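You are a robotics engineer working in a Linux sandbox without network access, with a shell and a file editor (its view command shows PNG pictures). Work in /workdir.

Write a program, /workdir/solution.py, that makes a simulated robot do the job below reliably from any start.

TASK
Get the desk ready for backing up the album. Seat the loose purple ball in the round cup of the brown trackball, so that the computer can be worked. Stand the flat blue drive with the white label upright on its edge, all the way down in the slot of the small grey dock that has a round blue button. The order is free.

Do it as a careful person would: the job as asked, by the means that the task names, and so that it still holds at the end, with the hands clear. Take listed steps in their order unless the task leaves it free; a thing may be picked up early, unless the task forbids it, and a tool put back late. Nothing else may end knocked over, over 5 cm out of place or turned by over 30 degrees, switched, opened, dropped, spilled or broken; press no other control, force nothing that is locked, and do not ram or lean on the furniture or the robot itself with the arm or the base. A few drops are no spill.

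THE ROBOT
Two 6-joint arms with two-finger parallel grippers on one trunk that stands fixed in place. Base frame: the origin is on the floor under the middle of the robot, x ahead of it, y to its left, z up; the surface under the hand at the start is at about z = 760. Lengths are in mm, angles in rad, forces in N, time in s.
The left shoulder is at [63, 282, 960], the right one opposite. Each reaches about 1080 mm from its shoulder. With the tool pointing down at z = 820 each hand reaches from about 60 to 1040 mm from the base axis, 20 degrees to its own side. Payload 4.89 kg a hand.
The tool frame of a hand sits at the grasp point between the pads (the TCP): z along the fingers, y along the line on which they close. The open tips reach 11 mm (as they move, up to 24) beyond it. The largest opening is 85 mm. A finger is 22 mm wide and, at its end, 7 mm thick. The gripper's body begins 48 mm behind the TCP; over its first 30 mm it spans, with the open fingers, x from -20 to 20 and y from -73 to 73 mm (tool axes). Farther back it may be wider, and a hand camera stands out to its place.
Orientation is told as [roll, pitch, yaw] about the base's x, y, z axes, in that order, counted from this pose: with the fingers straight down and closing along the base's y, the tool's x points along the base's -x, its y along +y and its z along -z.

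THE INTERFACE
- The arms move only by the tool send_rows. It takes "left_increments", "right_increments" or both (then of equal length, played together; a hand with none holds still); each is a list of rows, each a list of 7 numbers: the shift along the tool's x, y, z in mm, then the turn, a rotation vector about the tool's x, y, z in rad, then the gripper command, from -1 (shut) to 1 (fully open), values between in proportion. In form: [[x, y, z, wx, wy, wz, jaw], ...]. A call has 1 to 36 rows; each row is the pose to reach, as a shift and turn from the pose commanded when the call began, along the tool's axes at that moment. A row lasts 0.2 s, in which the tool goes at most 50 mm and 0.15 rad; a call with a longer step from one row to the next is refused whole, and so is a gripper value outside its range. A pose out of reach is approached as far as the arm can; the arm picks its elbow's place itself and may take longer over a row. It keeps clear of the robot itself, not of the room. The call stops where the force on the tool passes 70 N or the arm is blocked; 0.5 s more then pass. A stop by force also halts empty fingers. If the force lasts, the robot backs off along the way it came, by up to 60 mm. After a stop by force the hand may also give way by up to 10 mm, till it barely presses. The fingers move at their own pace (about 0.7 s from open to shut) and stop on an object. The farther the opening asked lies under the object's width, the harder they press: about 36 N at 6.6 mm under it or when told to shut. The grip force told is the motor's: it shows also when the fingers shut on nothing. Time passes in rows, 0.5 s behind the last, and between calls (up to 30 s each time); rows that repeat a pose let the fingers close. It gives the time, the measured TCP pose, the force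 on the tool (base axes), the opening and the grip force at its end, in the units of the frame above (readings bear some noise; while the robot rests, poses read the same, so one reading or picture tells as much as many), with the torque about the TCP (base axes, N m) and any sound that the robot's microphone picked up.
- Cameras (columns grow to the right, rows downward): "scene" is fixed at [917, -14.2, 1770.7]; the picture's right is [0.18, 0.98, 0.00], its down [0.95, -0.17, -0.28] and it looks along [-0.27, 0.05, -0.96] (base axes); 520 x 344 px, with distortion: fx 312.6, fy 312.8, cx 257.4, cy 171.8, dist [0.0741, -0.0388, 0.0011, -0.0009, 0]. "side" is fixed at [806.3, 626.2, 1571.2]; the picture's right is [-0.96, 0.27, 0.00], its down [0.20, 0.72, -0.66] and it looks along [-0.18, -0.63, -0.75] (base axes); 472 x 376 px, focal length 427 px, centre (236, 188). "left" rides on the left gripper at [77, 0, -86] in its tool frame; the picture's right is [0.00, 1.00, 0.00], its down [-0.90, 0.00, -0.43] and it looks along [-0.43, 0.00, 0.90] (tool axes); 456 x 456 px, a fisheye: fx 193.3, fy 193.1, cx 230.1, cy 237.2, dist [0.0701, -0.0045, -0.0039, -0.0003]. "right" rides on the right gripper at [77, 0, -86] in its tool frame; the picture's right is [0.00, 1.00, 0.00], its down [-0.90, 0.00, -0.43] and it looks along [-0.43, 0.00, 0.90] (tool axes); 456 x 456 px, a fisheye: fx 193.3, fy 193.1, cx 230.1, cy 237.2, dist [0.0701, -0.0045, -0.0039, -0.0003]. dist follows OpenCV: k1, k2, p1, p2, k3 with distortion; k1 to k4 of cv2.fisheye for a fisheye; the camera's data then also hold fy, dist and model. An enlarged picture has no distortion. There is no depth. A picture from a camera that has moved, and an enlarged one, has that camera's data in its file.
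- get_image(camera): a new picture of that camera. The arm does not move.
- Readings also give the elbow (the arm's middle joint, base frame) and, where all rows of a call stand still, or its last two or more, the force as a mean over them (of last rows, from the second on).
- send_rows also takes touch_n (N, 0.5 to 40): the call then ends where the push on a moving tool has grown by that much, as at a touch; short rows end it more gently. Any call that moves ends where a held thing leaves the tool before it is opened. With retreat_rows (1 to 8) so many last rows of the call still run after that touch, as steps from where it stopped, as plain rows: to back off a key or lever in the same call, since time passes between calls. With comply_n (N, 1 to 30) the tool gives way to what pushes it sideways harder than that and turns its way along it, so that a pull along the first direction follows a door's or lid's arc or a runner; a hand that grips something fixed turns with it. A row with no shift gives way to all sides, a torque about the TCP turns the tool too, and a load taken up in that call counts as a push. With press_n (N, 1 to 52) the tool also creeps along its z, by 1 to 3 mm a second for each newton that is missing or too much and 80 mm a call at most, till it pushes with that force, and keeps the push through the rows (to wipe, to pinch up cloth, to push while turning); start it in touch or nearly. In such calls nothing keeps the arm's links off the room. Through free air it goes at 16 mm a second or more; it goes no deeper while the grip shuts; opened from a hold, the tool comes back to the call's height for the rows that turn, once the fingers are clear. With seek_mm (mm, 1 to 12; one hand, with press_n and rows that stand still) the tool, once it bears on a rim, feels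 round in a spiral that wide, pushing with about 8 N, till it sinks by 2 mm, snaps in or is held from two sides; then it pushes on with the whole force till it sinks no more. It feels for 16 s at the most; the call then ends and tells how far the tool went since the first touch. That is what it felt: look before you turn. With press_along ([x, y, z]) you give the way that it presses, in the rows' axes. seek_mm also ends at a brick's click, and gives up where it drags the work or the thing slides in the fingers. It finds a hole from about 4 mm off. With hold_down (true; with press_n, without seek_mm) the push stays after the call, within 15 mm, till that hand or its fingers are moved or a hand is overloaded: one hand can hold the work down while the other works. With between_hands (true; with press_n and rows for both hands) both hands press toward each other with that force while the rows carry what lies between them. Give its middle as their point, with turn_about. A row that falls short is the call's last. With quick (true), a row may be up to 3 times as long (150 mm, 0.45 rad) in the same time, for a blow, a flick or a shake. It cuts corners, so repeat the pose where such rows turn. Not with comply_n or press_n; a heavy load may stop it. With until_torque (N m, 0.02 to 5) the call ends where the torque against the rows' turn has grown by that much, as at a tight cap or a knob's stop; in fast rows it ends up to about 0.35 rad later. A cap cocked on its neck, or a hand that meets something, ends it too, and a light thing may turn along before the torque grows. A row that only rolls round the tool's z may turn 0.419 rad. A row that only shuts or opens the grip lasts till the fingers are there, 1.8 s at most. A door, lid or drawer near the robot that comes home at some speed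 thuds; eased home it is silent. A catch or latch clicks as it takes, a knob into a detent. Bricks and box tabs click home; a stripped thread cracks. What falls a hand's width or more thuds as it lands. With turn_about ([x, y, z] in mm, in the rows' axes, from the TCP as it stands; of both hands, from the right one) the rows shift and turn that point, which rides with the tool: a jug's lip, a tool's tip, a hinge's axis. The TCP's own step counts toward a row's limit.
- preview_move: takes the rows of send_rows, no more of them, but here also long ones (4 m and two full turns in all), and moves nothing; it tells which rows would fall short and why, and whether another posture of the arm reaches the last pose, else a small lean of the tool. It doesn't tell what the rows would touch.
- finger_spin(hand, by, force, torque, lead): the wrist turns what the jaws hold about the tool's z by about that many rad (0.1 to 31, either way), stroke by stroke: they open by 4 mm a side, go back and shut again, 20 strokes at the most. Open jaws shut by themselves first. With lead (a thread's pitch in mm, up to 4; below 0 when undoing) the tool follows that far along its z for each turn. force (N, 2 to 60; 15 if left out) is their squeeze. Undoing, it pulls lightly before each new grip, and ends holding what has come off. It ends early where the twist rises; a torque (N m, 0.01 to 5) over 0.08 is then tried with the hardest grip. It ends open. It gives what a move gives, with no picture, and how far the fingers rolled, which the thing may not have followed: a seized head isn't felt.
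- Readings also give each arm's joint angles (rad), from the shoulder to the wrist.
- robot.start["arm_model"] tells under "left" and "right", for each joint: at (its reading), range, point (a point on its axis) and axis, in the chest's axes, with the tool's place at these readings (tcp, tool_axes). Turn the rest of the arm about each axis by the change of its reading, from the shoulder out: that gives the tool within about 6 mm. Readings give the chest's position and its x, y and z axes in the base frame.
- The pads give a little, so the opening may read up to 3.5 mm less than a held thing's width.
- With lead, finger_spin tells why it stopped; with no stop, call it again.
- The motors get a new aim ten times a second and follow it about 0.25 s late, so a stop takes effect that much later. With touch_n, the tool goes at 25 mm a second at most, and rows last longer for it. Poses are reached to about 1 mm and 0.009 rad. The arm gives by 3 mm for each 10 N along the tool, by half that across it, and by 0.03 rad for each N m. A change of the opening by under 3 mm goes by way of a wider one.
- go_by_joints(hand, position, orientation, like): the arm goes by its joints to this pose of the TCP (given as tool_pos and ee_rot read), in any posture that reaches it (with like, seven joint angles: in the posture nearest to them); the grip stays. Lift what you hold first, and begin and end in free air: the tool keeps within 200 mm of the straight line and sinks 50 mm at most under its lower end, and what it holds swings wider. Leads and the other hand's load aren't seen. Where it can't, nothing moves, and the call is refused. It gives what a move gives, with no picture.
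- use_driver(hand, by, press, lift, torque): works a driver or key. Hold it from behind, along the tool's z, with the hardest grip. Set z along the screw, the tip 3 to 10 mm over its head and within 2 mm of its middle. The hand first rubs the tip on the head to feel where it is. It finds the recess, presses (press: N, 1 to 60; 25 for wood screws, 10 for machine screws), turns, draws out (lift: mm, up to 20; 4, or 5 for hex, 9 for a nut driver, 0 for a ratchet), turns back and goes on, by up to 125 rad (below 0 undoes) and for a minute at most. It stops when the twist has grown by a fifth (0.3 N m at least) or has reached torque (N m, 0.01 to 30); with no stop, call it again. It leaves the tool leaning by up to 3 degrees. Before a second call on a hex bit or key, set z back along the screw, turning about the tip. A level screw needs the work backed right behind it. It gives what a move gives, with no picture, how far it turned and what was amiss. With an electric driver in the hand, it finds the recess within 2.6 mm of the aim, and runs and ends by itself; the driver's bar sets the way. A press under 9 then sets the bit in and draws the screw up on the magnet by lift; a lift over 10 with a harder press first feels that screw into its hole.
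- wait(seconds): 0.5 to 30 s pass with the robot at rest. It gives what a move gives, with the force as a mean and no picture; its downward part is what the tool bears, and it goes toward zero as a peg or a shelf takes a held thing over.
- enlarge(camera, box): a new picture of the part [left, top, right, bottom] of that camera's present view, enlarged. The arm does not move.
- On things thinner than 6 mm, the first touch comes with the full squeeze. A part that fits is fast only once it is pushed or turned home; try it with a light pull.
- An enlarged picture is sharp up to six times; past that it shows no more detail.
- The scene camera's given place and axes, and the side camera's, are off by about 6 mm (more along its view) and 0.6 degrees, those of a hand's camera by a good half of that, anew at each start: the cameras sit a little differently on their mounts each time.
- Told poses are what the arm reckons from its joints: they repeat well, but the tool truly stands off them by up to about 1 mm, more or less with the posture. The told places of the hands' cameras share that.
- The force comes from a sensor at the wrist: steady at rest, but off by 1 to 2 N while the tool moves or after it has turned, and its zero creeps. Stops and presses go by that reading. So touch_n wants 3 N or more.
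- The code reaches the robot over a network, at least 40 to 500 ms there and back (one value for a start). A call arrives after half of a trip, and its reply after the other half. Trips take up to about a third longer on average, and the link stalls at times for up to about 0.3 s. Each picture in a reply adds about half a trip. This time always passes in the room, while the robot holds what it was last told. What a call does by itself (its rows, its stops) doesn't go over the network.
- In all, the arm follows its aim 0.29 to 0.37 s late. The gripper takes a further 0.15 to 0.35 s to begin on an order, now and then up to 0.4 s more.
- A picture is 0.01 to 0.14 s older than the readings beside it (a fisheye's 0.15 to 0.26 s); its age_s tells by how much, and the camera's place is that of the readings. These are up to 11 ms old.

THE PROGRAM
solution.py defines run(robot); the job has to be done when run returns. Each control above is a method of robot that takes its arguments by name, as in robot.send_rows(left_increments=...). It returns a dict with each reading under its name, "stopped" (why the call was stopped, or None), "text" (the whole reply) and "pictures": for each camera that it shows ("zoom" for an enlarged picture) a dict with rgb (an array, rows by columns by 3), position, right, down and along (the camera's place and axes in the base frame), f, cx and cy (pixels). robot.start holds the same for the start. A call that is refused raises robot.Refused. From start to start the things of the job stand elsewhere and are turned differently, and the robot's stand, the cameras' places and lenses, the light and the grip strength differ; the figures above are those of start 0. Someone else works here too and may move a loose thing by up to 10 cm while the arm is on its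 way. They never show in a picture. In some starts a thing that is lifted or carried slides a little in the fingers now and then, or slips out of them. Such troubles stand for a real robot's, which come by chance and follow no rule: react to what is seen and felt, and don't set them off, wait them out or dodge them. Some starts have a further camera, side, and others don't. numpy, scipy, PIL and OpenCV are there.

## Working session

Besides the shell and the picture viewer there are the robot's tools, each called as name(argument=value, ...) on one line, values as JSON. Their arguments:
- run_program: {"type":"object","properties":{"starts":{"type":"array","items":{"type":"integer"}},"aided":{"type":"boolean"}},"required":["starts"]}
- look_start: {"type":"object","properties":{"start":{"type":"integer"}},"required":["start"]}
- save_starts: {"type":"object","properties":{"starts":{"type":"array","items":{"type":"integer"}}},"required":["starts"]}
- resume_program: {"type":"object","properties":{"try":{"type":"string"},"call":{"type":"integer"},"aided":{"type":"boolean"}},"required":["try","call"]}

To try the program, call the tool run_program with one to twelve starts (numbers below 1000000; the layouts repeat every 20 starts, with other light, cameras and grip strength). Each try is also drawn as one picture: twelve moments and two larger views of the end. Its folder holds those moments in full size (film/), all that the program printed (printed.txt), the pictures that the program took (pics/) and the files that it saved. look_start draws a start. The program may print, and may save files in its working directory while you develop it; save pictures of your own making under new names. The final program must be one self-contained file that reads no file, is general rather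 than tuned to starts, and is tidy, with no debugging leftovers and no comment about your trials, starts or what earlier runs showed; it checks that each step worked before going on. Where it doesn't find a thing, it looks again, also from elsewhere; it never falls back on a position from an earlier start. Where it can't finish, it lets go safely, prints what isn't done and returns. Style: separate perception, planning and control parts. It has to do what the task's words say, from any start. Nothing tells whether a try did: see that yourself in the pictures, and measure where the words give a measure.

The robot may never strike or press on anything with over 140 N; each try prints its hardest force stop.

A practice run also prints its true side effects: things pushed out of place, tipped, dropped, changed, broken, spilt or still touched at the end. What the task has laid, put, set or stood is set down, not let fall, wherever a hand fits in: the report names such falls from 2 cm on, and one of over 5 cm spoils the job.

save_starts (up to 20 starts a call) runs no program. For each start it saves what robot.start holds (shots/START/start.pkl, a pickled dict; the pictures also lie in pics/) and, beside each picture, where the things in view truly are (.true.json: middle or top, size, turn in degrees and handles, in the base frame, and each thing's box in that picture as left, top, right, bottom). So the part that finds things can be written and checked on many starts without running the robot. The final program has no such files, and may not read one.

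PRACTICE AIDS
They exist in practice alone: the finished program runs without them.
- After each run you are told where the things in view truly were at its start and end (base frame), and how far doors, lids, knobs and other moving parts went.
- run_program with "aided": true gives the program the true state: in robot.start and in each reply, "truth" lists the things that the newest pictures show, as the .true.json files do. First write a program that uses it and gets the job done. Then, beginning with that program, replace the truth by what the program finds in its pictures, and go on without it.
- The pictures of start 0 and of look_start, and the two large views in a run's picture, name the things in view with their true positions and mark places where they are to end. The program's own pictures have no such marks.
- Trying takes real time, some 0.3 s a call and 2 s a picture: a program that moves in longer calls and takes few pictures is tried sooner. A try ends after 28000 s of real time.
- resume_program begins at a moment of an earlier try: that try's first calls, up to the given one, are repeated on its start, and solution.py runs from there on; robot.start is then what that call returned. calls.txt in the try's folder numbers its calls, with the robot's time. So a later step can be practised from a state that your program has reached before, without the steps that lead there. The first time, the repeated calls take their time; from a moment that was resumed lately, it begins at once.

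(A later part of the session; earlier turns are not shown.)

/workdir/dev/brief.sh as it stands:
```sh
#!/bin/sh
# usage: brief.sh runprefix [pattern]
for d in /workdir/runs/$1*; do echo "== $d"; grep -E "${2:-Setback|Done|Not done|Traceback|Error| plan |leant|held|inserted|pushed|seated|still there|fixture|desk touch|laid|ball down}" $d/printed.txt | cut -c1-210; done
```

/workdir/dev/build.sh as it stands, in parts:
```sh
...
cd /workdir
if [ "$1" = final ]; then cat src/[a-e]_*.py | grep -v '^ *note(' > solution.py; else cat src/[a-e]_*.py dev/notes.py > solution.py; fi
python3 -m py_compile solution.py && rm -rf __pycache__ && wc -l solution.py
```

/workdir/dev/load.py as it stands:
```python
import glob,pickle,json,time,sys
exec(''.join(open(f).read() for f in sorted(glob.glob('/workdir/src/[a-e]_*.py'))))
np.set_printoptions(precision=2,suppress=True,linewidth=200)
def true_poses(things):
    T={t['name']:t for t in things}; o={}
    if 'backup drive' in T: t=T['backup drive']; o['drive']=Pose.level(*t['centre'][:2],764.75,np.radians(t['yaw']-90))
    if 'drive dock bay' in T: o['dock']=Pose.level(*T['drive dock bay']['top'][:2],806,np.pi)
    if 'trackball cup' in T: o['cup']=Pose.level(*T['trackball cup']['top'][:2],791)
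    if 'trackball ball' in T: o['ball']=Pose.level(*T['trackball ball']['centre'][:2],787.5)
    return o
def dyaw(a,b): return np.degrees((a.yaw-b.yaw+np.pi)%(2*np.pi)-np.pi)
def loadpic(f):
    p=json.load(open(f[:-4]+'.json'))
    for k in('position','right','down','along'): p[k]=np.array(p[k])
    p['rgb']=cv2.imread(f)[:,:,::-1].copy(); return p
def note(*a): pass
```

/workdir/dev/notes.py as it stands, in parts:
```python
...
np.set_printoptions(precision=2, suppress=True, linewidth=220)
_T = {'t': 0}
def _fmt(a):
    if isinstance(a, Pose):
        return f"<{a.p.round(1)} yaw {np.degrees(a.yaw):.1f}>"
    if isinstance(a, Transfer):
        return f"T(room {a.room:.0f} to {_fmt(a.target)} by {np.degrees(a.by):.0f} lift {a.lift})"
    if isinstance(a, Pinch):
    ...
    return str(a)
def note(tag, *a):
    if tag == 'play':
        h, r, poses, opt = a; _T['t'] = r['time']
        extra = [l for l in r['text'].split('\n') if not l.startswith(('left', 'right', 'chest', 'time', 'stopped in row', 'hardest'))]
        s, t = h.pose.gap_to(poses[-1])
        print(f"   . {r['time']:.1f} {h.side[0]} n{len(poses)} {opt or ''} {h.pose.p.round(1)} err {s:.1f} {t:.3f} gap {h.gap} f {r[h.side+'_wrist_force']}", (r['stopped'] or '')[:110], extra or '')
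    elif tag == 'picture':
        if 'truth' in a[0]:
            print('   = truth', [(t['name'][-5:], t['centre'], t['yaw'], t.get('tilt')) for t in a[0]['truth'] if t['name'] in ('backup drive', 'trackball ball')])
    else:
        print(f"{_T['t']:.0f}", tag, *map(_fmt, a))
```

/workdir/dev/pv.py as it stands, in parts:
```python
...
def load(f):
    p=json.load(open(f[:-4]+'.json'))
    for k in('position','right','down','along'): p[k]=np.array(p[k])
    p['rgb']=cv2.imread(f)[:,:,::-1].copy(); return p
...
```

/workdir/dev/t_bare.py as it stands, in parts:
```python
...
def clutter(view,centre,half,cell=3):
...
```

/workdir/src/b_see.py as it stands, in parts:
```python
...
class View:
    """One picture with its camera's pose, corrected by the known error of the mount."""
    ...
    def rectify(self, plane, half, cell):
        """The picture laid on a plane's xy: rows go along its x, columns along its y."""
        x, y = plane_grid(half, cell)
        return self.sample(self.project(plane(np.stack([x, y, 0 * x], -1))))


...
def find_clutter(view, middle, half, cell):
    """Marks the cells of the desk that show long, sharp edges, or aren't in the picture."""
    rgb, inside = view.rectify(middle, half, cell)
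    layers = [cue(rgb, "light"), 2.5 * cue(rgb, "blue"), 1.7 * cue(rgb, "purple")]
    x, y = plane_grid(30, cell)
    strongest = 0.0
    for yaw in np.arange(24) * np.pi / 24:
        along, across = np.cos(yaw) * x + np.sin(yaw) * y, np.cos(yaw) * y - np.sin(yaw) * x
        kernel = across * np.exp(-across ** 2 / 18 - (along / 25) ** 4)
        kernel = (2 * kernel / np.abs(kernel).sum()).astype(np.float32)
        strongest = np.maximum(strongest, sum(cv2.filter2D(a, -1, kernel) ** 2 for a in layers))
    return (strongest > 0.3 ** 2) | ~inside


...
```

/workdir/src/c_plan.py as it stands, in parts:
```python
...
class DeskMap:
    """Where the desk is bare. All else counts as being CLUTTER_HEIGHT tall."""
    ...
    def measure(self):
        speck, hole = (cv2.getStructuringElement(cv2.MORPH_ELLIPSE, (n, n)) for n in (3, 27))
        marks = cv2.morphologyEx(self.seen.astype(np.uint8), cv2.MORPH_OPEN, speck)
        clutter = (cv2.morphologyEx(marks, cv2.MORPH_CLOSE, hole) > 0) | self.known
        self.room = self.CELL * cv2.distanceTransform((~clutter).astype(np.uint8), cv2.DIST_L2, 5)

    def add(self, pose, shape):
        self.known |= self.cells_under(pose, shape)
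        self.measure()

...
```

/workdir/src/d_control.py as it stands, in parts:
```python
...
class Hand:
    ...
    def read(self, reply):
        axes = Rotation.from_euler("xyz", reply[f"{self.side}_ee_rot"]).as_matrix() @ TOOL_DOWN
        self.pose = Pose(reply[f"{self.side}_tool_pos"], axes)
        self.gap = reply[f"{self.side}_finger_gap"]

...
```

run_program(starts=[19,0,1,2], aided=true)

```text
start 19: the program ran to its end; ended at 292 s after 119 calls; force stops 0; side effects: none; picture: runs/006_start19/film.png
truly, at the start (base frame, mm): trackball ball middle [711.0, 396.0, 787.0], turned -119.0 degrees; trackball cup top [853.0, 255.0, 768.0], turned -90.0 degrees; backup drive middle [783.0, 38.0, 765.0], turned 125.0 degrees; drive dock bay top [866.0, -210.0, 773.0], turned -90.0 degrees; tape rewind key middle [508.0, -178.0, 810.0], slid to -0.0 (shut 0.0, open 3.0); tape play key middle [508.0, -222.0, 810.0], slid to -0.0 (shut 0.0, open 3.0); cassette lid middle [602.0, -222.0, 815.0], turned to 0.3 degrees (shut 0.0, open 100.0); tape eject key middle [551.0, -274.0, 815.0], turned to -0.0 degrees (shut 0.0, open 12.0); tape stop key middle [508.0, -266.0, 810.0], slid to -0.0 (shut 0.0, open 3.0); cassette player middle [612.0, -222.0, 787.0], turned -90.0 degrees; cassette middle [540.0, -30.0, 766.0], turned -83.0 degrees; cassette middle [660.0, -40.0, 766.0], turned -102.0 degrees; main click button middle [807.0, 283.0, 776.0], slid to -0.0 (shut 0.0, open 1.0); copy button middle [824.0, -182.0, 808.0], slid to -0.0 (shut 0.0, open 2.0); menu click button middle [810.0, 221.0, 776.0], slid to -0.0 (shut 0.0, open 1.0); keypad enter key middle [838.0, 512.0, 767.0], slid to -0.0 (shut 0.0, open 1.0)
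truly, at the end (base frame, mm): trackball ball middle [853.0, 255.0, 795.0], turned -136.0 degrees; trackball cup top [853.0, 255.0, 768.0], turned -90.0 degrees; backup drive middle [867.0, -210.0, 823.0], turned -90.0 degrees; drive dock bay top [866.0, -210.0, 773.0], turned -90.0 degrees; tape stop key middle [508.0, -266.0, 810.0], slid to -0.0 (shut 0.0, open 3.0); tape play key middle [508.0, -222.0, 810.0], slid to -0.0 (shut 0.0, open 3.0); tape eject key middle [551.0, -274.0, 815.0], turned to -0.0 degrees (shut 0.0, open 12.0); tape rewind key middle [508.0, -178.0, 810.0], slid to -0.0 (shut 0.0, open 3.0); cassette lid middle [602.0, -222.0, 815.0], turned to 0.3 degrees (shut 0.0, open 100.0); cassette player middle [612.0, -222.0, 787.0], turned -90.0 degrees; cassette middle [540.0, -30.0, 766.0], turned -83.0 degrees
truly, parts that move: tape rewind key slides from 0 (shut) to 3 (open) mm: -0 at the start, -0 to -0 on the way, -0 at the end; tape play key slides from 0 (shut) to 3 (open) mm: -0 at the start, -0 to -0 on the way, -0 at the end; cassette lid turns from 0 (shut) to 100 (open) degrees: 0.3 at the start, 0.3 to 0.3 on the way, 0.3 at the end; tape eject key turns from 0 (shut) to 12 (open) degrees: -0 at the start, -0 to -0 on the way, -0 at the end; tape stop key slides from 0 (shut) to 3 (open) mm: -0 at the start, -0 to -0 on the way, -0 at the end; main click button slides from 0 (shut) to 1 (open) mm: -0 at the start, -0 to -0 on the way, -0 at the end; copy button slides from 0 (shut) to 2 (open) mm: -0 at the start, -0 to -0 on the way, -0 at the end; menu click button slides from 0 (shut) to 1 (open) mm: -0 at the start, -0 to -0 on the way, -0 at the end
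'touch_n': 4.0} [827.6  -2.8 775.6] err 4.4 0.002 gap 84.7 f [-0.1, -0.1, 0.2] stopped in row 14 (right hand): the force on the tool changed by as much as was asked; the commanded pose now  
250 desk touch 0.03
   . 251.8 r n4  [827.2  -3.  780.7] err 0.3 0.006 gap 84.7 f [0.4, -0.5, -0.8]  
   . 253.4 r n4  [827.1  -2.9 780.7] err 0.4 0.005 gap 84.7 f [0.5, -0.1, -0.8]  
   . 255.4 r n1  [827.2  -3.  780.8] err 0.2 0.000 gap 70.0 f [0.5, 0.1, -0.5]  
   = truth [(' ball', [853.0, 255.0, 795.0], -136.0, 3), ('drive', [838.0, 30.0, 765.0], 161.0, 0)]
255 locate drive 0.81 1.00 <[837.6  29.7 765.4] yaw 71.2>
   . 257.3 r n4  [827.2  -2.9 800.2] err 0.6 0.000 gap 70.0 f [0.4, 0.0, -2.0]  
   . 259.7 r n8  [827.2  -2.8 920.1] err 0.1 0.000 gap 70.0 f [0.0, 0.3, -1.7]  
   . 267.1 r n33  [ 850.  -209.3  920.1] err 0.3 0.009 gap 70.0 f [6.6, 6.0, -12.9]  
   . 268.7 r n4  [ 850.1 -210.3  915.6] err 0.8 0.005 gap 70.0 f [6.3, 5.6, -12.5]  
   = truth [(' ball', [853.0, 255.0, 795.0], -136.0, 3), ('drive', [866.0, -210.0, 881.0], -90.0, 90)]
269 held 0.79 1.00 [ 0.28 -0.65  0.81 -0.   -0.   -0.  ]
269 still there dock 1.00 [-0.7  -0.05  0.04]
   . 271.6 r n4  [ 850.4 -210.1  903.1] err 0.6 0.004 gap 70.0 f [6.2, 5.6, -12.4]  
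   . 273.1 r n4  [ 850.6 -210.   902.6] err 0.3 0.004 gap 70.0 f [6.8, 5.6, -12.5]  
   . 276.6 r n13 {'touch_n': 4.0} [ 851.6 -210.2  857.5] err 4.0 0.002 gap 70.0 f [0.2, 0.6, 0.4] stopped in row 13 (right hand): the force on the tool changed by as much as was asked; the commanded pose now  
277 inserted -0.07
   . 278.2 r n2 {'touch_n': 10} [ 851.4 -210.2  857.5] err 6.0 0.000 gap 70.0 f [0.5, 0.0, 1.2] stopped in row 2 (right hand): the force on the tool changed by as much as was asked; the commanded pose now l 
278 pushed -0.07
   . 279.8 r n4  [ 851.1 -210.4  859.4] err 0.4 0.002 gap 70.0 f [-0.4, -0.2, -1.5]  
   . 281.3 r n1  [ 851.2 -210.4  859.5] err 0.1 0.000 gap 85.0 f [-0.3, -0.6, -0.5]  
   . 283.3 r n6  [ 801.5 -210.5  908.7] err 0.4 0.000 gap 85.0 f [0.2, -0.5, -1.0]  
   . 284.9 r n4  [ 801.6 -210.3  906.4] err 0.3 0.003 gap 85.0 f [-0.3, -0.5, -0.4]  
   = truth [(' ball', [853.0, 255.0, 795.0], -136.0, 3), ('drive', [867.0, -210.0, 823.0], -90.0, 90)]
285 drive seated 0.88 0.71 [-0.34  0.24 -0.7   0.    0.   -0.  ]
   . 287.1 r n5  [ 801.7 -210.3  940.5] err 0.5 0.000 gap 85.0 f [0.5, -0.3, -0.9]  
   . 291.7 r n19  [ 400.4 -280.8 1059.7] err 0.9 0.008 gap 85.0 f [-2.8, -2.0, 3.1]  
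Done: the ball and the drive are seated.

start 0: the program ran to its end; ended at 235 s after 103 calls; force stops 0; side effects: none; picture: runs/006_start0/film.png
truly, at the start (base frame, mm): trackball ball middle [653.0, 322.0, 787.0], turned -81.0 degrees; trackball cup top [803.0, 255.0, 768.0], turned -90.0 degrees; backup drive middle [975.0, 14.0, 765.0], turned 42.0 degrees; drive dock bay top [816.0, -210.0, 773.0], turned -90.0 degrees; cassette lid middle [552.0, -222.0, 815.0], turned to 0.3 degrees (shut 0.0, open 100.0); cassette player middle [562.0, -222.0, 787.0], turned -90.0 degrees; tape eject key middle [501.0, -274.0, 815.0], turned to -0.0 degrees (shut 0.0, open 12.0); drive dock middle [800.0, -210.0, 783.0], turned -90.0 degrees; player lead middle [803.0, -297.0, 766.0]; tape stop key middle [458.0, -266.0, 810.0], slid to -0.0 (shut 0.0, open 3.0); tape play key middle [458.0, -222.0, 810.0], slid to -0.0 (shut 0.0, open 3.0); tape rewind key middle [458.0, -178.0, 810.0], slid to -0.0 (shut 0.0, open 3.0); cassette middle [610.0, -40.0, 766.0], turned -102.0 degrees; dock lead middle [895.0, -247.0, 767.0]; cassette middle [490.0, -30.0, 766.0], turned -83.0 degrees; main click button middle [757.0, 283.0, 776.0], slid to -0.0 (shut 0.0, open 1.0)
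truly, at the end (base frame, mm): trackball ball middle [803.0, 255.0, 795.0], turned -88.0 degrees; trackball cup top [803.0, 255.0, 768.0], turned -90.0 degrees; backup drive middle [815.0, -210.0, 823.0], turned -90.0 degrees; drive dock bay top [816.0, -210.0, 773.0], turned -90.0 degrees; tape stop key middle [458.0, -266.0, 810.0], slid to -0.0 (shut 0.0, open 3.0); tape play key middle [458.0, -222.0, 810.0], slid to -0.0 (shut 0.0, open 3.0); tape eject key middle [501.0, -274.0, 815.0], turned to -0.0 degrees (shut 0.0, open 12.0); tape rewind key middle [458.0, -178.0, 810.0], slid to -0.0 (shut 0.0, open 3.0); cassette lid middle [552.0, -222.0, 815.0], turned to 0.3 degrees (shut 0.0, open 100.0); cassette player middle [562.0, -222.0, 787.0], turned -90.0 degrees; cassette middle [490.0, -30.0, 766.0], turned -83.0 degrees; cassette middle [610.0, -40.0, 766.0], turned -102.0 degrees
truly, parts that move: cassette lid turns from 0 (shut) to 100 (open) degrees: 0.3 at the start, 0.3 to 0.3 on the way, 0.3 at the end; tape eject key turns from 0 (shut) to 12 (open) degrees: -0 at the start, -0 to -0 on the way, -0 at the end; tape stop key slides from 0 (shut) to 3 (open) mm: -0 at the start, -0 to -0 on the way, -0 at the end; tape play key slides from 0 (shut) to 3 (open) mm: -0 at the start, -0 to -0 on the way, -0 at the end; tape rewind key slides from 0 (shut) to 3 (open) mm: -0 at the start, -0 to -0 on the way, -0 at the end; main click button slides from 0 (shut) to 1 (open) mm: -0 at the start, -0 to -0 on the way, -0 at the end; menu click button slides from 0 (shut) to 1 (open) mm: -0 at the start, -0 to -0 on the way, -0 at the end; highest c key turns from 0 (shut) to 3 (open) degrees: -0 at the start, -0 to -0 on the way, -0 at the end
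much as was asked; the commanded pose now  
193 desk touch -0.27
   . 194.5 r n4  [902.6 -11.2 780. ] err 0.3 0.008 gap 85.1 f [0.4, 0.4, -1.0]  
   . 196.0 r n4  [903.7 -11.3 780. ] err 0.9 0.007 gap 85.1 f [0.8, 0.1, -0.4]  
   . 197.5 r n4  [902.7 -11.4 780.1] err 0.2 0.003 gap 85.1 f [0.7, 0.3, -0.9]  
   . 199.7 r n1  [902.6 -11.3 780.3] err 0.2 0.000 gap 69.9 f [0.6, -0.3, -0.9]  
   = truth [(' ball', [803.0, 255.0, 795.0], -88.0, 2), ('drive', [931.0, -30.0, 765.0], 56.0, 0)]
200 locate drive 0.87 1.00 <[930.7 -30.3 764.9] yaw -34.3>
   . 201.4 r n4  [902.7 -11.4 800.8] err 0.5 0.000 gap 69.9 f [0.6, 0.5, -1.7]  
   . 203.7 r n8  [902.3 -10.3 919.2] err 1.4 0.000 gap 69.9 f [0.3, 0.8, -1.3]  
   . 208.2 r n19  [ 846.3 -110.5  920.5] err 0.8 0.003 gap 69.9 f [0.7, 0.2, 0.0]  
   . 212.7 r n19  [ 800.8 -210.3  920.1] err 0.4 0.006 gap 69.9 f [0.2, 0.0, 2.1]  
   . 214.2 r n4  [ 799.9 -210.3  914.7] err 0.7 0.003 gap 69.9 f [0.6, -0.1, 1.8]  
   = truth [(' ball', [803.0, 255.0, 795.0], -88.0, 2), ('drive', [816.0, -210.0, 880.0], -90.0, 90)]
214 held 0.81 1.00 [ 0.66 -0.24  0.28  0.    0.   -0.  ]
214 still there dock 1.00 [-0.83 -0.03  0.13]
   . 216.5 r n4  [ 801.3 -210.4  902.7] err 0.5 0.003 gap 69.9 f [0.0, 0.6, 2.7]  
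   . 218.1 r n4  [ 800.4 -210.2  902.5] err 0.4 0.003 gap 69.9 f [0.5, 0.0, 2.2]  
   . 221.5 r n13 {'touch_n': 4.0} [ 800.4 -210.   857.8] err 4.3 0.002 gap 69.9 f [-0.3, -0.5, 0.0] stopped in row 13 (right hand): the force on the tool changed by as much as was asked; the commanded pose now  
222 inserted 0.26
   . 222.8 r n2 {'touch_n': 10} [ 800.1 -209.9  857.8] err 6.3 0.000 gap 69.9 f [1.4, -0.2, 0.6] stopped in row 2 (right hand): the force on the tool changed by as much as was asked; the commanded pose now l 
223 pushed 0.26
   . 224.3 r n4  [ 800.1 -210.1  859. ] err 0.8 0.002 gap 69.9 f [0.8, 0.6, -1.3]  
   . 225.8 r n1  [ 800.1 -210.1  859. ] err 0.0 0.000 gap 85.1 f [0.8, 0.6, -0.4]  
   . 227.7 r n6  [ 751.1 -209.9  908.4] err 0.6 0.000 gap 85.1 f [1.0, 1.0, 0.1]  
   . 229.2 r n4  [ 752.2 -210.4  906.5] err 0.2 0.005 gap 85.1 f [0.4, 0.3, -0.1]  
   = truth [(' ball', [803.0, 255.0, 795.0], -88.0, 2), ('drive', [815.0, -210.0, 823.0], -90.0, 90)]
229 drive seated 0.89 0.71 [-0.16  0.36  0.57  0.    0.   -0.  ]
   . 231.2 r n5  [ 752.3 -210.1  940.6] err 0.7 0.000 gap 85.1 f [0.4, 0.7, -0.9]  
   . 235.5 r n18  [ 400.7 -280.2 1059.8] err 0.8 0.007 gap 85.1 f [0.3, 0.0, -0.9]  
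Done: the ball and the drive are seated.

start 1: the program ran to its end; ended at 507 s after 213 calls; force stops 0; side effects: none; picture: runs/006_start1/film.png
truly, at the start (base frame, mm): trackball ball middle [627.0, 319.0, 787.0], turned -17.0 degrees; trackball cup top [853.0, 305.0, 768.0], turned -90.0 degrees; backup drive middle [966.0, 85.0, 765.0], turned -90.0 degrees; drive dock bay top [866.0, -160.0, 773.0], turned -90.0 degrees; tape rewind key middle [508.0, -128.0, 810.0], slid to -0.0 (shut 0.0, open 3.0); cassette lid middle [602.0, -172.0, 815.0], turned to 0.3 degrees (shut 0.0, open 100.0); tape play key middle [508.0, -172.0, 810.0], slid to -0.0 (shut 0.0, open 3.0); tape eject key middle [551.0, -224.0, 815.0], turned to -0.0 degrees (shut 0.0, open 12.0); tape stop key middle [508.0, -216.0, 810.0], slid to -0.0 (shut 0.0, open 3.0); cassette player middle [612.0, -172.0, 787.0], turned -90.0 degrees; cassette middle [540.0, 20.0, 766.0], turned -83.0 degrees; cassette middle [660.0, 10.0, 766.0], turned -102.0 degrees; main click button middle [807.0, 333.0, 776.0], slid to -0.0 (shut 0.0, open 1.0); menu click button middle [810.0, 271.0, 776.0], slid to -0.0 (shut 0.0, open 1.0); copy button middle [824.0, -132.0, 808.0], slid to -0.0 (shut 0.0, open 2.0); trackball middle [848.0, 302.0, 776.0], turned -88.0 degrees
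truly, at the end (base frame, mm): trackball ball middle [853.0, 305.0, 795.0], turned -19.0 degrees; trackball cup top [853.0, 305.0, 768.0], turned -90.0 degrees; backup drive middle [867.0, -160.0, 823.0], turned -90.0 degrees; drive dock bay top [866.0, -160.0, 773.0], turned -90.0 degrees; tape stop key middle [508.0, -216.0, 810.0], slid to -0.0 (shut 0.0, open 3.0); tape play key middle [508.0, -172.0, 810.0], slid to -0.0 (shut 0.0, open 3.0); tape eject key middle [551.0, -224.0, 815.0], turned to -0.0 degrees (shut 0.0, open 12.0); tape rewind key middle [508.0, -128.0, 810.0], slid to -0.0 (shut 0.0, open 3.0); cassette lid middle [602.0, -172.0, 815.0], turned to 0.3 degrees (shut 0.0, open 100.0); cassette player middle [612.0, -172.0, 787.0], turned -90.0 degrees; cassette middle [540.0, 20.0, 766.0], turned -83.0 degrees
truly, parts that move: tape rewind key slides from 0 (shut) to 3 (open) mm: -0 at the start, -0 to -0 on the way, -0 at the end; cassette lid turns from 0 (shut) to 100 (open) degrees: 0.3 at the start, 0.3 to 0.3 on the way, 0.3 at the end; tape play key slides from 0 (shut) to 3 (open) mm: -0 at the start, -0 to -0 on the way, -0 at the end; tape eject key turns from 0 (shut) to 12 (open) degrees: -0 at the start, -0 to -0 on the way, -0 at the end; tape stop key slides from 0 (shut) to 3 (open) mm: -0 at the start, -0 to -0 on the way, -0 at the end; main click button slides from 0 (shut) to 1 (open) mm: -0 at the start, -0 to -0 on the way, -0 at the end; menu click button slides from 0 (shut) to 1 (open) mm: -0 at the start, -0 to -0 on the way, -0 at the end; copy button slides from 0 (shut) to 2 (open) mm: -0 at the start, -0 to -0 on the way, -0 at the end
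r n14 {'touch_n': 4.0} [697.  143.9 774.7] err 3.2 0.002 gap 85.3 f [0.4, 0.9, 1.3] stopped in row 14 (right hand): the force on the tool changed by as much as was asked; the commanded pose now  
465 desk touch -0.87
   . 466.6 r n4  [697.2 143.  779.5] err 0.3 0.007 gap 85.3 f [-0.2, 0.1, -0.1]  
   . 468.2 r n4  [697.2 143.  779.4] err 0.3 0.004 gap 85.3 f [-0.4, -0.3, 0.1]  
   . 470.3 r n1  [697.3 143.1 779.5] err 0.2 0.004 gap 69.8 f [0.1, 0.5, -0.2]  
   = truth [(' ball', [853.0, 305.0, 795.0], -19.0, 1), ('drive', [715.0, 113.0, 765.0], 30.0, 0)]
470 locate drive 0.81 1.00 <[714.8 113.7 764.8] yaw -60.4>
   . 472.4 r n4  [697.5 142.9 799.9] err 0.5 0.002 gap 69.8 f [-0.6, 0.2, -1.0]  
   . 474.9 r n8  [697.4 143.4 919.9] err 0.5 0.000 gap 69.8 f [0.3, 0.1, -1.6]  
   . 482.7 r n35  [ 851.3 -159.4  919.9] err 0.4 0.008 gap 69.8 f [-0.9, 2.9, -0.7]  
   . 484.3 r n4  [ 851.2 -158.8  914.9] err 0.4 0.005 gap 69.8 f [-0.3, 3.0, -0.3]  
   = truth [(' ball', [853.0, 305.0, 795.0], -19.0, 1), ('drive', [867.0, -159.0, 881.0], -90.0, 90)]
484 held 0.81 1.00 [ 0.47 -0.73 -0.08 -0.   -0.01 -0.  ]
484 still there dock 1.00 [-0.91  0.2  -0.32]
   . 486.9 r n4  [ 850.4 -160.   903. ] err 0.7 0.008 gap 69.8 f [0.0, 2.3, -0.2]  
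   . 488.5 r n4  [ 850.6 -159.9  902.7] err 0.3 0.005 gap 69.8 f [-0.7, 2.1, -0.5]  
   . 492.0 r n13 {'touch_n': 4.0} [ 851.2 -159.8  857.7] err 4.0 0.001 gap 69.8 f [1.1, 0.3, 1.0] stopped in row 13 (right hand): the force on the tool changed by as much as was asked; the commanded pose now  
492 inserted 0.26
   . 493.6 r n2 {'touch_n': 10} [ 850.9 -160.   857.4] err 6.0 0.007 gap 69.8 f [-0.2, 0.1, 1.5] stopped in row 2 (right hand): the force on the tool changed by as much as was asked; the commanded pose now l 
494 pushed 0.03
   . 495.2 r n4  [ 850.5 -159.2  859.2] err 0.9 0.003 gap 69.8 f [-0.4, -0.5, -0.8]  
   . 496.6 r n1  [ 850.6 -159.2  859.3] err 0.1 0.002 gap 85.3 f [-0.3, 0.2, -0.3]  
   . 498.7 r n6  [ 800.6 -158.9  907.5] err 0.6 0.000 gap 85.3 f [0.2, 0.3, -0.4]  
   . 500.3 r n4  [ 802.9 -159.5  906.4] err 0.7 0.006 gap 85.3 f [-0.2, 0.6, 0.2]  
   = truth [(' ball', [853.0, 305.0, 795.0], -19.0, 1), ('drive', [867.0, -160.0, 823.0], -90.0, 90)]
500 drive seated 0.86 0.73 [ 0.   -0.01 -0.57 -0.   -0.   -0.  ]
   . 502.6 r n5  [ 803.  -159.3  940.4] err 0.5 0.002 gap 85.3 f [-0.1, -0.1, -0.5]  
   . 507.2 r n19  [ 399.5 -279.1 1061.1] err 1.5 0.004 gap 85.3 f [0.1, -0.1, -0.1]  
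Done: the ball and the drive are seated.

start 2: the program ran to its end; ended at 310 s after 116 calls; force stops 0; side effects: none; picture: runs/006_start2/film.png
truly, at the start (base frame, mm): trackball ball middle [684.0, 238.0, 787.0], turned 98.0 degrees; trackball cup top [853.0, 205.0, 768.0], turned -90.0 degrees; backup drive middle [906.0, 10.0, 765.0], turned -22.0 degrees; drive dock bay top [866.0, -260.0, 773.0], turned -90.0 degrees; tape rewind key middle [508.0, -228.0, 810.0], slid to -0.0 (shut 0.0, open 3.0); cassette lid middle [602.0, -272.0, 815.0], turned to 0.3 degrees (shut 0.0, open 100.0); tape play key middle [508.0, -272.0, 810.0], slid to -0.0 (shut 0.0, open 3.0); tape eject key middle [551.0, -324.0, 815.0], turned to -0.0 degrees (shut 0.0, open 12.0); cassette middle [540.0, -80.0, 766.0], turned -83.0 degrees; tape stop key middle [508.0, -316.0, 810.0], slid to -0.0 (shut 0.0, open 3.0); cassette player middle [612.0, -272.0, 787.0], turned -90.0 degrees; cassette middle [660.0, -90.0, 766.0], turned -102.0 degrees; main click button middle [807.0, 233.0, 776.0], slid to -0.0 (shut 0.0, open 1.0); copy button middle [824.0, -232.0, 808.0], slid to -0.0 (shut 0.0, open 2.0); keypad enter key middle [838.0, 462.0, 767.0], slid to -0.0 (shut 0.0, open 1.0); menu click button middle [810.0, 171.0, 776.0], slid to -0.0 (shut 0.0, open 1.0)
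truly, at the end (base frame, mm): trackball ball middle [853.0, 205.0, 795.0], turned 96.0 degrees; trackball cup top [853.0, 205.0, 768.0], turned -90.0 degrees; backup drive middle [867.0, -262.0, 823.0], turned -90.0 degrees; drive dock bay top [866.0, -260.0, 773.0], turned -90.0 degrees; tape play key middle [508.0, -272.0, 810.0], slid to -0.0 (shut 0.0, open 3.0); tape stop key middle [508.0, -316.0, 810.0], slid to -0.0 (shut 0.0, open 3.0); tape rewind key middle [508.0, -228.0, 810.0], slid to -0.0 (shut 0.0, open 3.0); tape eject key middle [551.0, -324.0, 815.0], turned to -0.0 degrees (shut 0.0, open 12.0); cassette lid middle [602.0, -272.0, 815.0], turned to 0.3 degrees (shut 0.0, open 100.0); cassette player middle [612.0, -272.0, 787.0], turned -90.0 degrees; cassette middle [540.0, -80.0, 766.0], turned -83.0 degrees; cassette middle [660.0, -90.0, 766.0], turned -102.0 degrees
truly, parts that move: tape rewind key slides from 0 (shut) to 3 (open) mm: -0 at the start, -0 to -0 on the way, -0 at the end; cassette lid turns from 0 (shut) to 100 (open) degrees: 0.3 at the start, 0.3 to 0.3 on the way, 0.3 at the end; tape play key slides from 0 (shut) to 3 (open) mm: -0 at the start, -0 to -0 on the way, -0 at the end; tape eject key turns from 0 (shut) to 12 (open) degrees: -0 at the start, -0 to -0 on the way, -0 at the end; tape stop key slides from 0 (shut) to 3 (open) mm: -0 at the start, -0 to -0 on the way, -0 at the end; main click button slides from 0 (shut) to 1 (open) mm: -0 at the start, -0 to -0 on the way, -0 at the end; copy button slides from 0 (shut) to 2 (open) mm: -0 at the start, -0 to -0 on the way, -0 at the end; keypad enter key slides from 0 (shut) to 1 (open) mm: -0 at the start, -0 to -0 on the way, -0 at the end
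 much as was asked; the commanded pose now  
258 desk touch 0.53
   . 260.3 r n4  [804.7  -9.1 780.8] err 0.9 0.005 gap 84.8 f [0.5, -0.2, -0.1]  
   . 262.1 r n4  [805.9  -8.9 781. ] err 0.4 0.007 gap 84.8 f [0.2, 0.0, 0.5]  
   . 263.9 r n4  [805.9  -8.9 781.1] err 0.4 0.006 gap 84.8 f [0.0, -0.3, 0.4]  
   . 266.4 r n1  [805.9  -8.9 781.2] err 0.1 0.000 gap 70.0 f [0.2, -0.7, 0.0]  
   = truth [(' ball', [853.0, 205.0, 795.0], 96.0, 1), ('drive', [826.0, -37.0, 765.0], 34.0, 0)]
266 locate drive 0.87 1.00 <[826.3 -37.2 765.5] yaw -55.8>
   . 268.9 r n4  [806.   -9.  801.1] err 0.2 0.001 gap 70.0 f [0.3, -0.2, -0.5]  
   . 271.5 r n8  [805.3  -9.  920.1] err 0.7 0.000 gap 70.0 f [0.1, 0.0, -0.8]  
   . 279.6 r n35  [ 848.5 -258.6  920.7] err 1.5 0.007 gap 70.0 f [0.9, -3.5, 4.7]  
   . 281.4 r n4  [ 850.6 -259.   916. ] err 0.9 0.007 gap 70.0 f [1.1, -4.4, 5.1]  
   = truth [(' ball', [853.0, 205.0, 795.0], 96.0, 1), ('drive', [867.0, -259.0, 882.0], -90.0, 90)]
281 held 0.81 1.00 [-0.25 -0.55  0.06  0.   -0.01  0.  ]
281 still there dock 1.00 [-0.21 -0.05 -0.11]
   . 285.0 r n4  [ 849.6 -260.1  902.2] err 0.6 0.007 gap 70.0 f [1.5, -4.0, 5.6]  
   . 286.8 r n4  [ 849.4 -259.   902.9] err 0.7 0.004 gap 70.0 f [1.5, -4.3, 4.4]  
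   . 288.7 r n4  [ 849.7 -259.9  902.5] err 0.3 0.007 gap 70.0 f [1.5, -4.1, 5.1]  
   . 292.5 r n13 {'touch_n': 4.0} [ 850.3 -259.9  857.9] err 4.4 0.004 gap 70.0 f [0.2, -0.5, 0.7] stopped in row 13 (right hand): the force on the tool changed by as much as was asked; the commanded pose now  
292 inserted 0.43
   . 294.2 r n2 {'touch_n': 10} [ 849.5 -260.1  857.5] err 6.1 0.009 gap 70.0 f [0.7, 0.3, 1.2] stopped in row 2 (right hand): the force on the tool changed by as much as was asked; the commanded pose now l 
294 pushed 0.14
   . 296.0 r n4  [ 849.6 -260.2  859. ] err 0.5 0.013 gap 70.0 f [0.4, 0.8, -0.9]  
   . 297.6 r n1  [ 849.6 -260.2  859.1] err 0.1 0.000 gap 85.2 f [0.3, 0.9, -0.4]  
   . 299.9 r n6  [ 799.7 -259.5  907.7] err 0.3 0.000 gap 85.2 f [0.4, 0.4, -0.6]  
   . 301.7 r n4  [ 801.1 -259.5  907.2] err 0.9 0.004 gap 85.2 f [0.1, 1.1, 0.5]  
   = truth [(' ball', [853.0, 205.0, 795.0], 96.0, 1), ('drive', [867.0, -262.0, 823.0], -90.0, 90)]
302 drive seated 0.88 0.73 [ 0.11  1.58 -0.89 -0.   -0.   -0.  ]
   . 304.6 r n5  [ 801.3 -259.3  939.7] err 0.4 0.000 gap 85.2 f [0.3, 0.7, -0.5]  
   . 309.4 r n19  [ 400.  -280.1 1059.6] err 0.4 0.004 gap 85.2 f [-1.9, -0.7, -2.6]  
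Done: the ball and the drive are seated.
```

```bash
cd /workdir && python3 - <<'EOF'
p='dev/notes.py'; s=open(p).read()
s=s.replace("_T = {'t': 0}","""_T = {'t': 0}
_print = print
def _log(*a):
    with open('log.txt', 'a') as f: _print(*a, file=f)
def print(*a):
    _log(*a); _print(f"{_T['t']:.0f}", *a)""")
a=s.index('def note(')
s=s[:a]+s[a:].replace(' print(',' _log(')
open(p,'w').write(s)
EOF
sed -i 's#\$d/printed.txt#$(ls $d/log.txt 2>/dev/null || echo $d/printed.txt)#' dev/brief.sh
dev/brief.sh 006 'Setback|plan |leant|held|laid|ball down|left the|locate ball'; grep -E 'locate drive|truth' runs/006_start1/printed.txt | tail -32 | cut -c1-150
```

```text
== /workdir/runs/006_start0
42 locate ball 0.82 1.00 <[654.2 321.8 785.8] yaw 0.0>
44 locate ball 0.74 1.00 <[654.6 321.4 786.9] yaw 0.0>
60 held ball 0.70 [ 1.64 -0.24 -0.59]
67 ball down [0.93 0.21 4.88]
126 plan <[974.7  13.5 765.3] yaw -48.4> P(left 25 c1) T(room 12 to <[930.  -30.  764.8] yaw -33.9> by 14 lift 20)
162 laid -0.23
165 plan <[930.7 -29.6 766.6] yaw -34.5> P(right 45 c1) None
214 held 0.81 1.00 [ 0.66 -0.24  0.28  0.    0.   -0.  ]
== /workdir/runs/006_start1
45 locate ball 0.80 0.85 <[627.7 320.7 786.3] yaw 0.0>
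47 locate ball 0.75 0.85 <[627.7 320.4 787.2] yaw 0.0>
65 held ball 0.71 [ 2.    0.85 -1.51]
73 ball down [0.03 0.13 5.96]
134 plan <[965.7  85.3 764.3] yaw 179.8> P(right -35 c-1) T(room 12 to <[660.  180.  764.8] yaw 125.9> by -54 lift 20)
Setback: the fingers shut to 0 mm instead of 70 mm.
190 plan <[1020.6   30.8  764.4] yaw 178.3> P(left -35 c-1) T(room 12 to <[720.   90.  764.8] yaw -61.5> by 120 lift 20)
233 laid 12.35
237 plan <[719.7  89.  767.9] yaw -61.8> P(right 45 c1) None
278 held 0.72 0.82 [ 0.5  -0.77 -1.48 -0.    0.02 -0.  ]
283 held 0.76 0.83 [-0.24  0.74  0.   -0.   -0.    0.  ]
292 held 0.71 0.81 [ 0.08 -0.55 -0.64 -0.    0.   -0.  ]
302 held 0.66 0.82 [ 0.54 -0.04 -1.79 -0.   -0.    0.  ]
308 held 0.68 0.84 [ 0.18 -0.46  0.37 -0.   -0.01  0.  ]
317 held 0.65 0.85 [-0.58  0.31 -0.55 -0.    0.01 -0.  ]
327 held 0.65 0.84 [ 0.39 -0.13 -0.03 -0.    0.   -0.  ]
336 held 0.65 0.84 [ 0.12  0.03  0.39 -0.   -0.01  0.  ]
Setback: the drive doesn't go into the slot.
405 plan <[718.9  88.  767.3] yaw -61.9> P(right 45 c1) None
   . 426.5 r n8  [703.4 119.5 919.7] err 0.5 0.002 gap 0.0 f [-0.1, -0.2, -0.1] stopped in row 8 (right hand): the held thing left the tool; the commanded pose is now the measured one 
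Setback: what the right hand held has slipped out.
452 plan <[713.8 113.3 764.7] yaw -60.1> P(right 45 c1) None
484 held 0.81 1.00 [ 0.47 -0.73 -0.08 -0.   -0.01 -0.  ]
== /workdir/runs/006_start19
44 locate ball 0.82 0.99 <[712.3 396.2 785.6] yaw 0.0>
46 locate ball 0.77 0.94 <[712.7 395.5 786.4] yaw 0.0>
62 held ball 0.57 [0.85 0.06 1.81]
70 ball down [ 0.16 -0.04  2.7 ]
131 plan <[782.8  37.6 765.9] yaw 34.7> P(left 0 c1) T(room 12 to <[840.   30.  764.8] yaw 71.4> by 37 lift 20)
166 laid -0.13
170 plan <[839.8  29.4 766.4] yaw 71.5> P(right 45 c1) None
   . 204.2 r n4  [828.   -2.4 800.3] err 0.2 0.000 gap 17.5 f [0.2, -0.6, -1.1] stopped in row 4 (right hand): the held thing left the tool; the commanded pose is now the measured one 
Setback: what the right hand held has slipped out.
232 plan <[838.2  28.7 765.6] yaw 71.4> P(right 45 c1) None
269 held 0.79 1.00 [ 0.28 -0.65  0.81 -0.   -0.   -0.  ]
== /workdir/runs/006_start2
49 locate ball 0.82 1.00 <[684.7 237.5 786. ] yaw 0.0>
51 locate ball 0.73 0.96 <[684.9 237.2 786.8] yaw 0.0>
71 held ball 0.80 [ 2.42  0.11 -0.94]
80 ball down [-0.28  0.21  5.84]
146 plan <[905.6   9.5 765.7] yaw -112.5> P(right -25 c-1) T(room 12 to <[840.  -60.  764.8] yaw -54.2> by 58 lift 20)
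180 laid 0.07
184 plan <[840.  -59.5 765.6] yaw -53.8> P(right 45 c1) None
   . 211.9 r n8  [820.2 -31.8 918.4] err 1.6 0.004 gap 0.0 f [0.3, 0.3, 0.7] stopped in row 8 (right hand): the held thing left the tool; the commanded pose is now the measured one 
Setback: what the right hand held has slipped out.
240 plan <[824.1 -37.6 765.1] yaw -55.5> P(right 45 c1) None
281 held 0.81 1.00 [-0.25 -0.55  0.06  0.   -0.01  0.  ]
   = truth [(' ball', [853.0, 305.0, 795.0], -19.0, 1), ('drive', [719.0, 89.0, 771.0], 28.0, 10)]
251 locate drive 0.81 0.86 <[719.3  89.5 767.6] yaw -62.3>
   = truth [(' ball', [853.0, 305.0, 795.0], -19.0, 1), ('drive', [720.0, 88.0, 771.0], 28.0, 10)]
264 locate drive 0.76 0.83 <[719.8  89.1 769.3] yaw -62.0>
   = truth [(' ball', [853.0, 305.0, 795.0], -19.0, 1), ('drive', [866.0, -160.0, 881.0], -78.0, 91)]
   = truth [(' ball', [853.0, 305.0, 795.0], -19.0, 1), ('drive', [864.0, -161.0, 869.0], -78.0, 90)]
   = truth [(' ball', [853.0, 305.0, 795.0], -19.0, 1), ('drive', [864.0, -160.0, 871.0], -76.0, 91)]
   = truth [(' ball', [853.0, 305.0, 795.0], -19.0, 1), ('drive', [864.0, -160.0, 870.0], -73.0, 90)]
   = truth [(' ball', [853.0, 305.0, 795.0], -19.0, 1), ('drive', [860.0, -160.0, 868.0], -73.0, 90)]
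   = truth [(' ball', [853.0, 305.0, 795.0], -19.0, 1), ('drive', [859.0, -161.0, 871.0], -72.0, 91)]
   = truth [(' ball', [853.0, 305.0, 795.0], -19.0, 1), ('drive', [863.0, -160.0, 871.0], -72.0, 90)]
   = truth [(' ball', [853.0, 305.0, 795.0], -19.0, 1), ('drive', [862.0, -163.0, 872.0], -73.0, 90)]
   = truth [(' ball', [853.0, 305.0, 795.0], -19.0, 1), ('drive', [720.0, 88.0, 771.0], 28.0, 10)]
   = truth [(' ball', [853.0, 305.0, 795.0], -19.0, 1), ('drive', [720.0, 88.0, 771.0], 28.0, 10)]
384 locate drive 0.83 0.38 <[722.6  89.1 763.9] yaw -60.3>
   = truth [(' ball', [853.0, 305.0, 795.0], -19.0, 1), ('drive', [720.0, 88.0, 771.0], 28.0, 10)]
388 locate drive 0.83 0.45 <[722.5  88.8 762.4] yaw -60.2>
   = truth [(' ball', [853.0, 305.0, 795.0], -19.0, 1), ('drive', [720.0, 88.0, 771.0], 28.0, 10)]
405 locate drive 0.81 0.80 <[718.9  88.  767.3] yaw -61.9>
   = truth [(' ball', [853.0, 305.0, 795.0], -19.0, 1), ('drive', [720.0, 88.0, 771.0], 28.0, 10)]
412 locate drive 0.80 0.84 <[719.7  89.2 767.6] yaw -61.9>
   = truth [(' ball', [853.0, 305.0, 795.0], -19.0, 1), ('drive', [721.0, 88.0, 771.0], 28.0, 10)]
422 locate drive 0.76 0.83 <[720.2  88.9 769.3] yaw -61.9>
   = truth [(' ball', [853.0, 305.0, 795.0], -19.0, 1), ('drive', [714.0, 113.0, 765.0], 30.0, 0)]
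   = truth [(' ball', [853.0, 305.0, 795.0], -19.0, 1), ('drive', [714.0, 113.0, 765.0], 30.0, 0)]
452 locate drive 0.84 1.00 <[713.8 113.3 764.7] yaw -60.1>
   = truth [(' ball', [853.0, 305.0, 795.0], -19.0, 1), ('drive', [714.0, 113.0, 765.0], 30.0, 0)]
459 locate drive 0.81 1.00 <[713.9 113.8 764.6] yaw -60.1>
   = truth [(' ball', [853.0, 305.0, 795.0], -19.0, 1), ('drive', [715.0, 113.0, 765.0], 30.0, 0)]
470 locate drive 0.81 1.00 <[714.8 113.7 764.8] yaw -60.4>
   = truth [(' ball', [853.0, 305.0, 795.0], -19.0, 1), ('drive', [867.0, -159.0, 881.0], -90.0, 90)]
   = truth [(' ball', [853.0, 305.0, 795.0], -19.0, 1), ('drive', [867.0, -160.0, 823.0], -90.0, 90)]
```

```bash
cd /workdir && ls runs/006_start1/pics | grep scene; grep -nE 'truth|locate drive|desk touch| plan |touch_n' runs/006_start1/printed.txt | sed -n 26,40p | cut -c1-170
cat > dev/t_map.py <<'EOF'
exec(open('/workdir/dev/load.py').read())
ims=[]
for f in sys.argv[1:]:
    v=View(loadpic(f)); d=DeskMap(v); rgb,_=v.rectify(d.MIDDLE,d.HALF,d.CELL)
    im=np.clip(rgb*1.2,0,255).astype(np.uint8); a=im.copy(); a[d.room==0]=a[d.room==0]//2+np.uint8([100,0,0]); a[d.seen]=(255,255,0)
    ims.append(np.vstack([im[30:290,20:300],a[30:290,20:300]]))
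cv2.imwrite('dev/t.png',cv2.resize(np.hstack(ims),None,fx=1.5,fy=1.5)[:,:,::-1])
EOF
python3 dev/t_map.py $(ls runs/006_start1/pics/*scene.png | sed -n '4,6p')
```

```text
000_scene.json
000_scene.png
004_scene.json
004_scene.png
021_scene.json
021_scene.png
053_scene.json
053_scene.png
069_scene.json
069_scene.png
094_scene.json
094_scene.png
194_scene.json
194_scene.png
224_scene.json
224_scene.png
103:   = truth [(' ball', [853.0, 305.0, 795.0], -19.0, 1), ('drive', [1021.0, 31.0, 765.0], -92.0, 0)]
104:210 locate drive 0.86 1.00 <[1020.3   32.   766.1] yaw 178.7>
108:   . 219.5 l n14 {'touch_n': 4.0} [990.7  32.9 775.4] err 4.5 0.002 gap 85.3 f [0.4, -0.3, 0.7] stopped in row 14 (left hand): the force on the tool changed by as muc
109:220 desk touch 0.07
112:   = truth [(' ball', [853.0, 305.0, 795.0], -19.0, 1), ('drive', [1021.0, 31.0, 765.0], -92.0, 0)]
113:223 locate drive 0.88 1.00 <[1020.7   32.1  766.3] yaw 178.5>
116:   . 233.3 l n7 {'touch_n': 4.0} [734.7  62.  793.2] err 16.7 0.001 gap 69.8 f [-0.3, 0.1, 0.9] stopped in row 4 (left hand): the force on the tool changed by as much
120:   = truth [(' ball', [853.0, 305.0, 795.0], -19.0, 1), ('drive', [719.0, 89.0, 771.0], 28.0, 10)]
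121:237 locate drive 0.84 0.82 <[719.7  89.  767.9] yaw -61.8>
122:237 plan <[719.7  89.  767.9] yaw -61.8> P(right 45 c1) None
126:   = truth [(' ball', [853.0, 305.0, 795.0], -19.0, 1), ('drive', [719.0, 89.0, 771.0], 28.0, 10)]
127:251 locate drive 0.81 0.86 <[719.3  89.5 767.6] yaw -62.3>
131:   . 260.6 r n14 {'touch_n': 4.0} [703.8 119.6 774.9] err 3.9 0.002 gap 85.0 f [-0.1, 0.1, 1.2] stopped in row 14 (right hand): the force on the tool changed by as mu
132:261 desk touch -0.67
135:   = truth [(' ball', [853.0, 305.0, 795.0], -19.0, 1), ('drive', [720.0, 88.0, 771.0], 28.0, 10)]
```

View /workdir/dev/t.png

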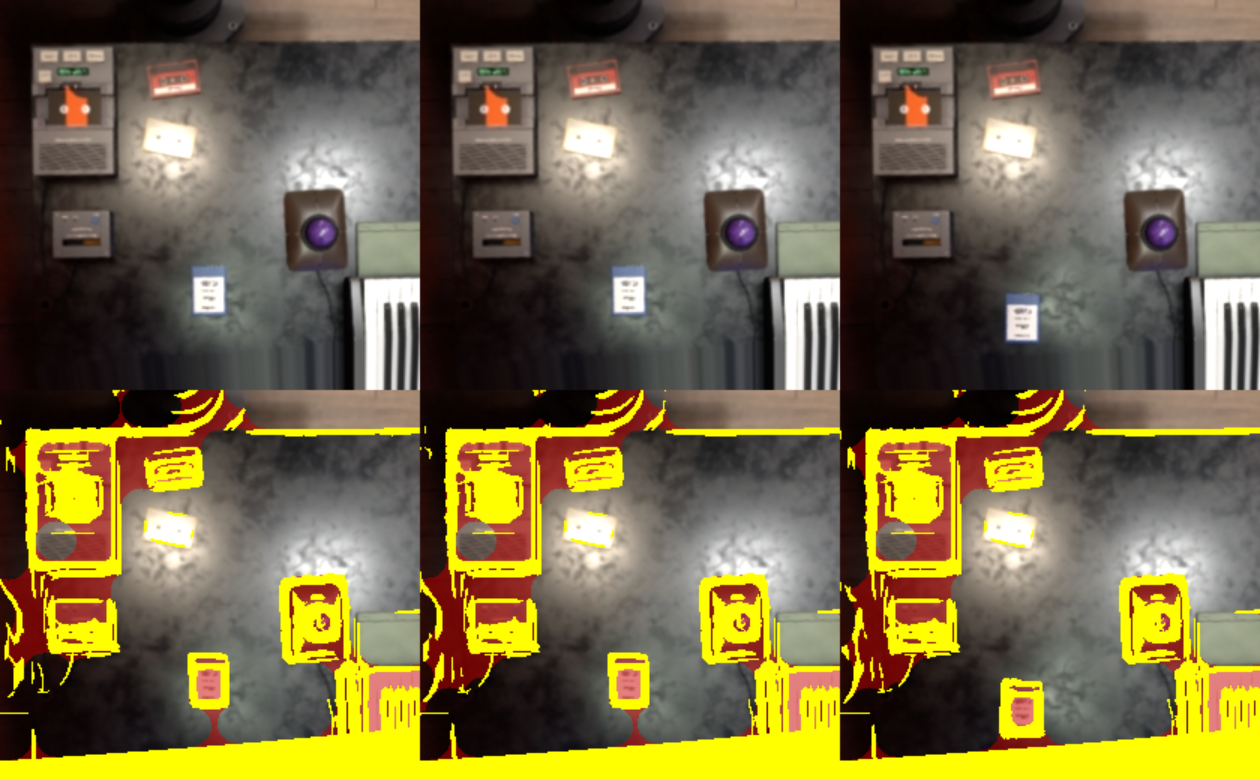

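```bash
cd /workdir && python3 - <<'EOF'
p='/workdir/src/b_see.py'; s=open(p).read()
s=s.replace('''    return (strongest > 0.3 ** 2) | ~inside
''','''    count, blobs, stats, _ = cv2.connectedComponentsWithStats((strongest > 0.21 ** 2).astype(np.uint8))
    real = (stats[:, 2:4].max(1) * cell > 40) & np.isin(np.arange(count), blobs[strongest > 0.27 ** 2])
    return real[blobs] | ~inside
''')
open(p,'w').write(s)
p='/workdir/src/c_plan.py'; s=open(p).read()
a=s.index('        speck, hole = (cv2.getS'); b=s.index('    def add(self, pose')
s=s[:a]+'''        """Fills the outlines, and finds each cell's distance from the nearest clutter."""
        def distances(marks):
            return self.CELL * cv2.distanceTransform((~marks).astype(np.uint8), cv2.DIST_L2, 5)
        wide = distances(self.seen) > 36
        _, areas, stats, _ = cv2.connectedComponentsWithStats(wide.astype(np.uint8))
        wide &= stats[areas, cv2.CC_STAT_AREA] * self.CELL ** 2 > 100 ** 2
        self.room = distances((distances(wide) > 36) | self.known)

'''+s[b:]
open(p,'w').write(s)
EOF
cat > dev/t_map.py <<'EOF'
exec(open('/workdir/dev/load.py').read())
ims=[]
pics=[pickle.load(open(f,'rb'))['scene'] for f in sorted(glob.glob('runs/004_*/data.pkl'))]+[loadpic(sorted(glob.glob(d+'/pics/*scene.png'))[3]) for d in sorted(glob.glob('runs/006_*'))] if len(sys.argv)<2 else [loadpic(f) for f in sys.argv[1:]]
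for p in pics:
    v=View(p); d=DeskMap(v); rgb,_=v.rectify(d.MIDDLE,d.HALF,d.CELL)
    a=np.clip(rgb*1.2,0,255).astype(np.uint8); a[d.room==0]=a[d.room==0]//2+np.uint8([100,0,0]); a[d.seen]=a[d.seen]//2+np.uint8([120,120,0])
    ims.append(a[40:280,20:300])
ims+=[ims[0]*0]*(-len(ims)%5)
cv2.imwrite('dev/t.png',np.vstack([np.hstack(ims[i:i+5]) for i in range(0,len(ims),5)])[:,:,::-1])
EOF
python3 dev/t_map.py
```

```text
(no output)
```

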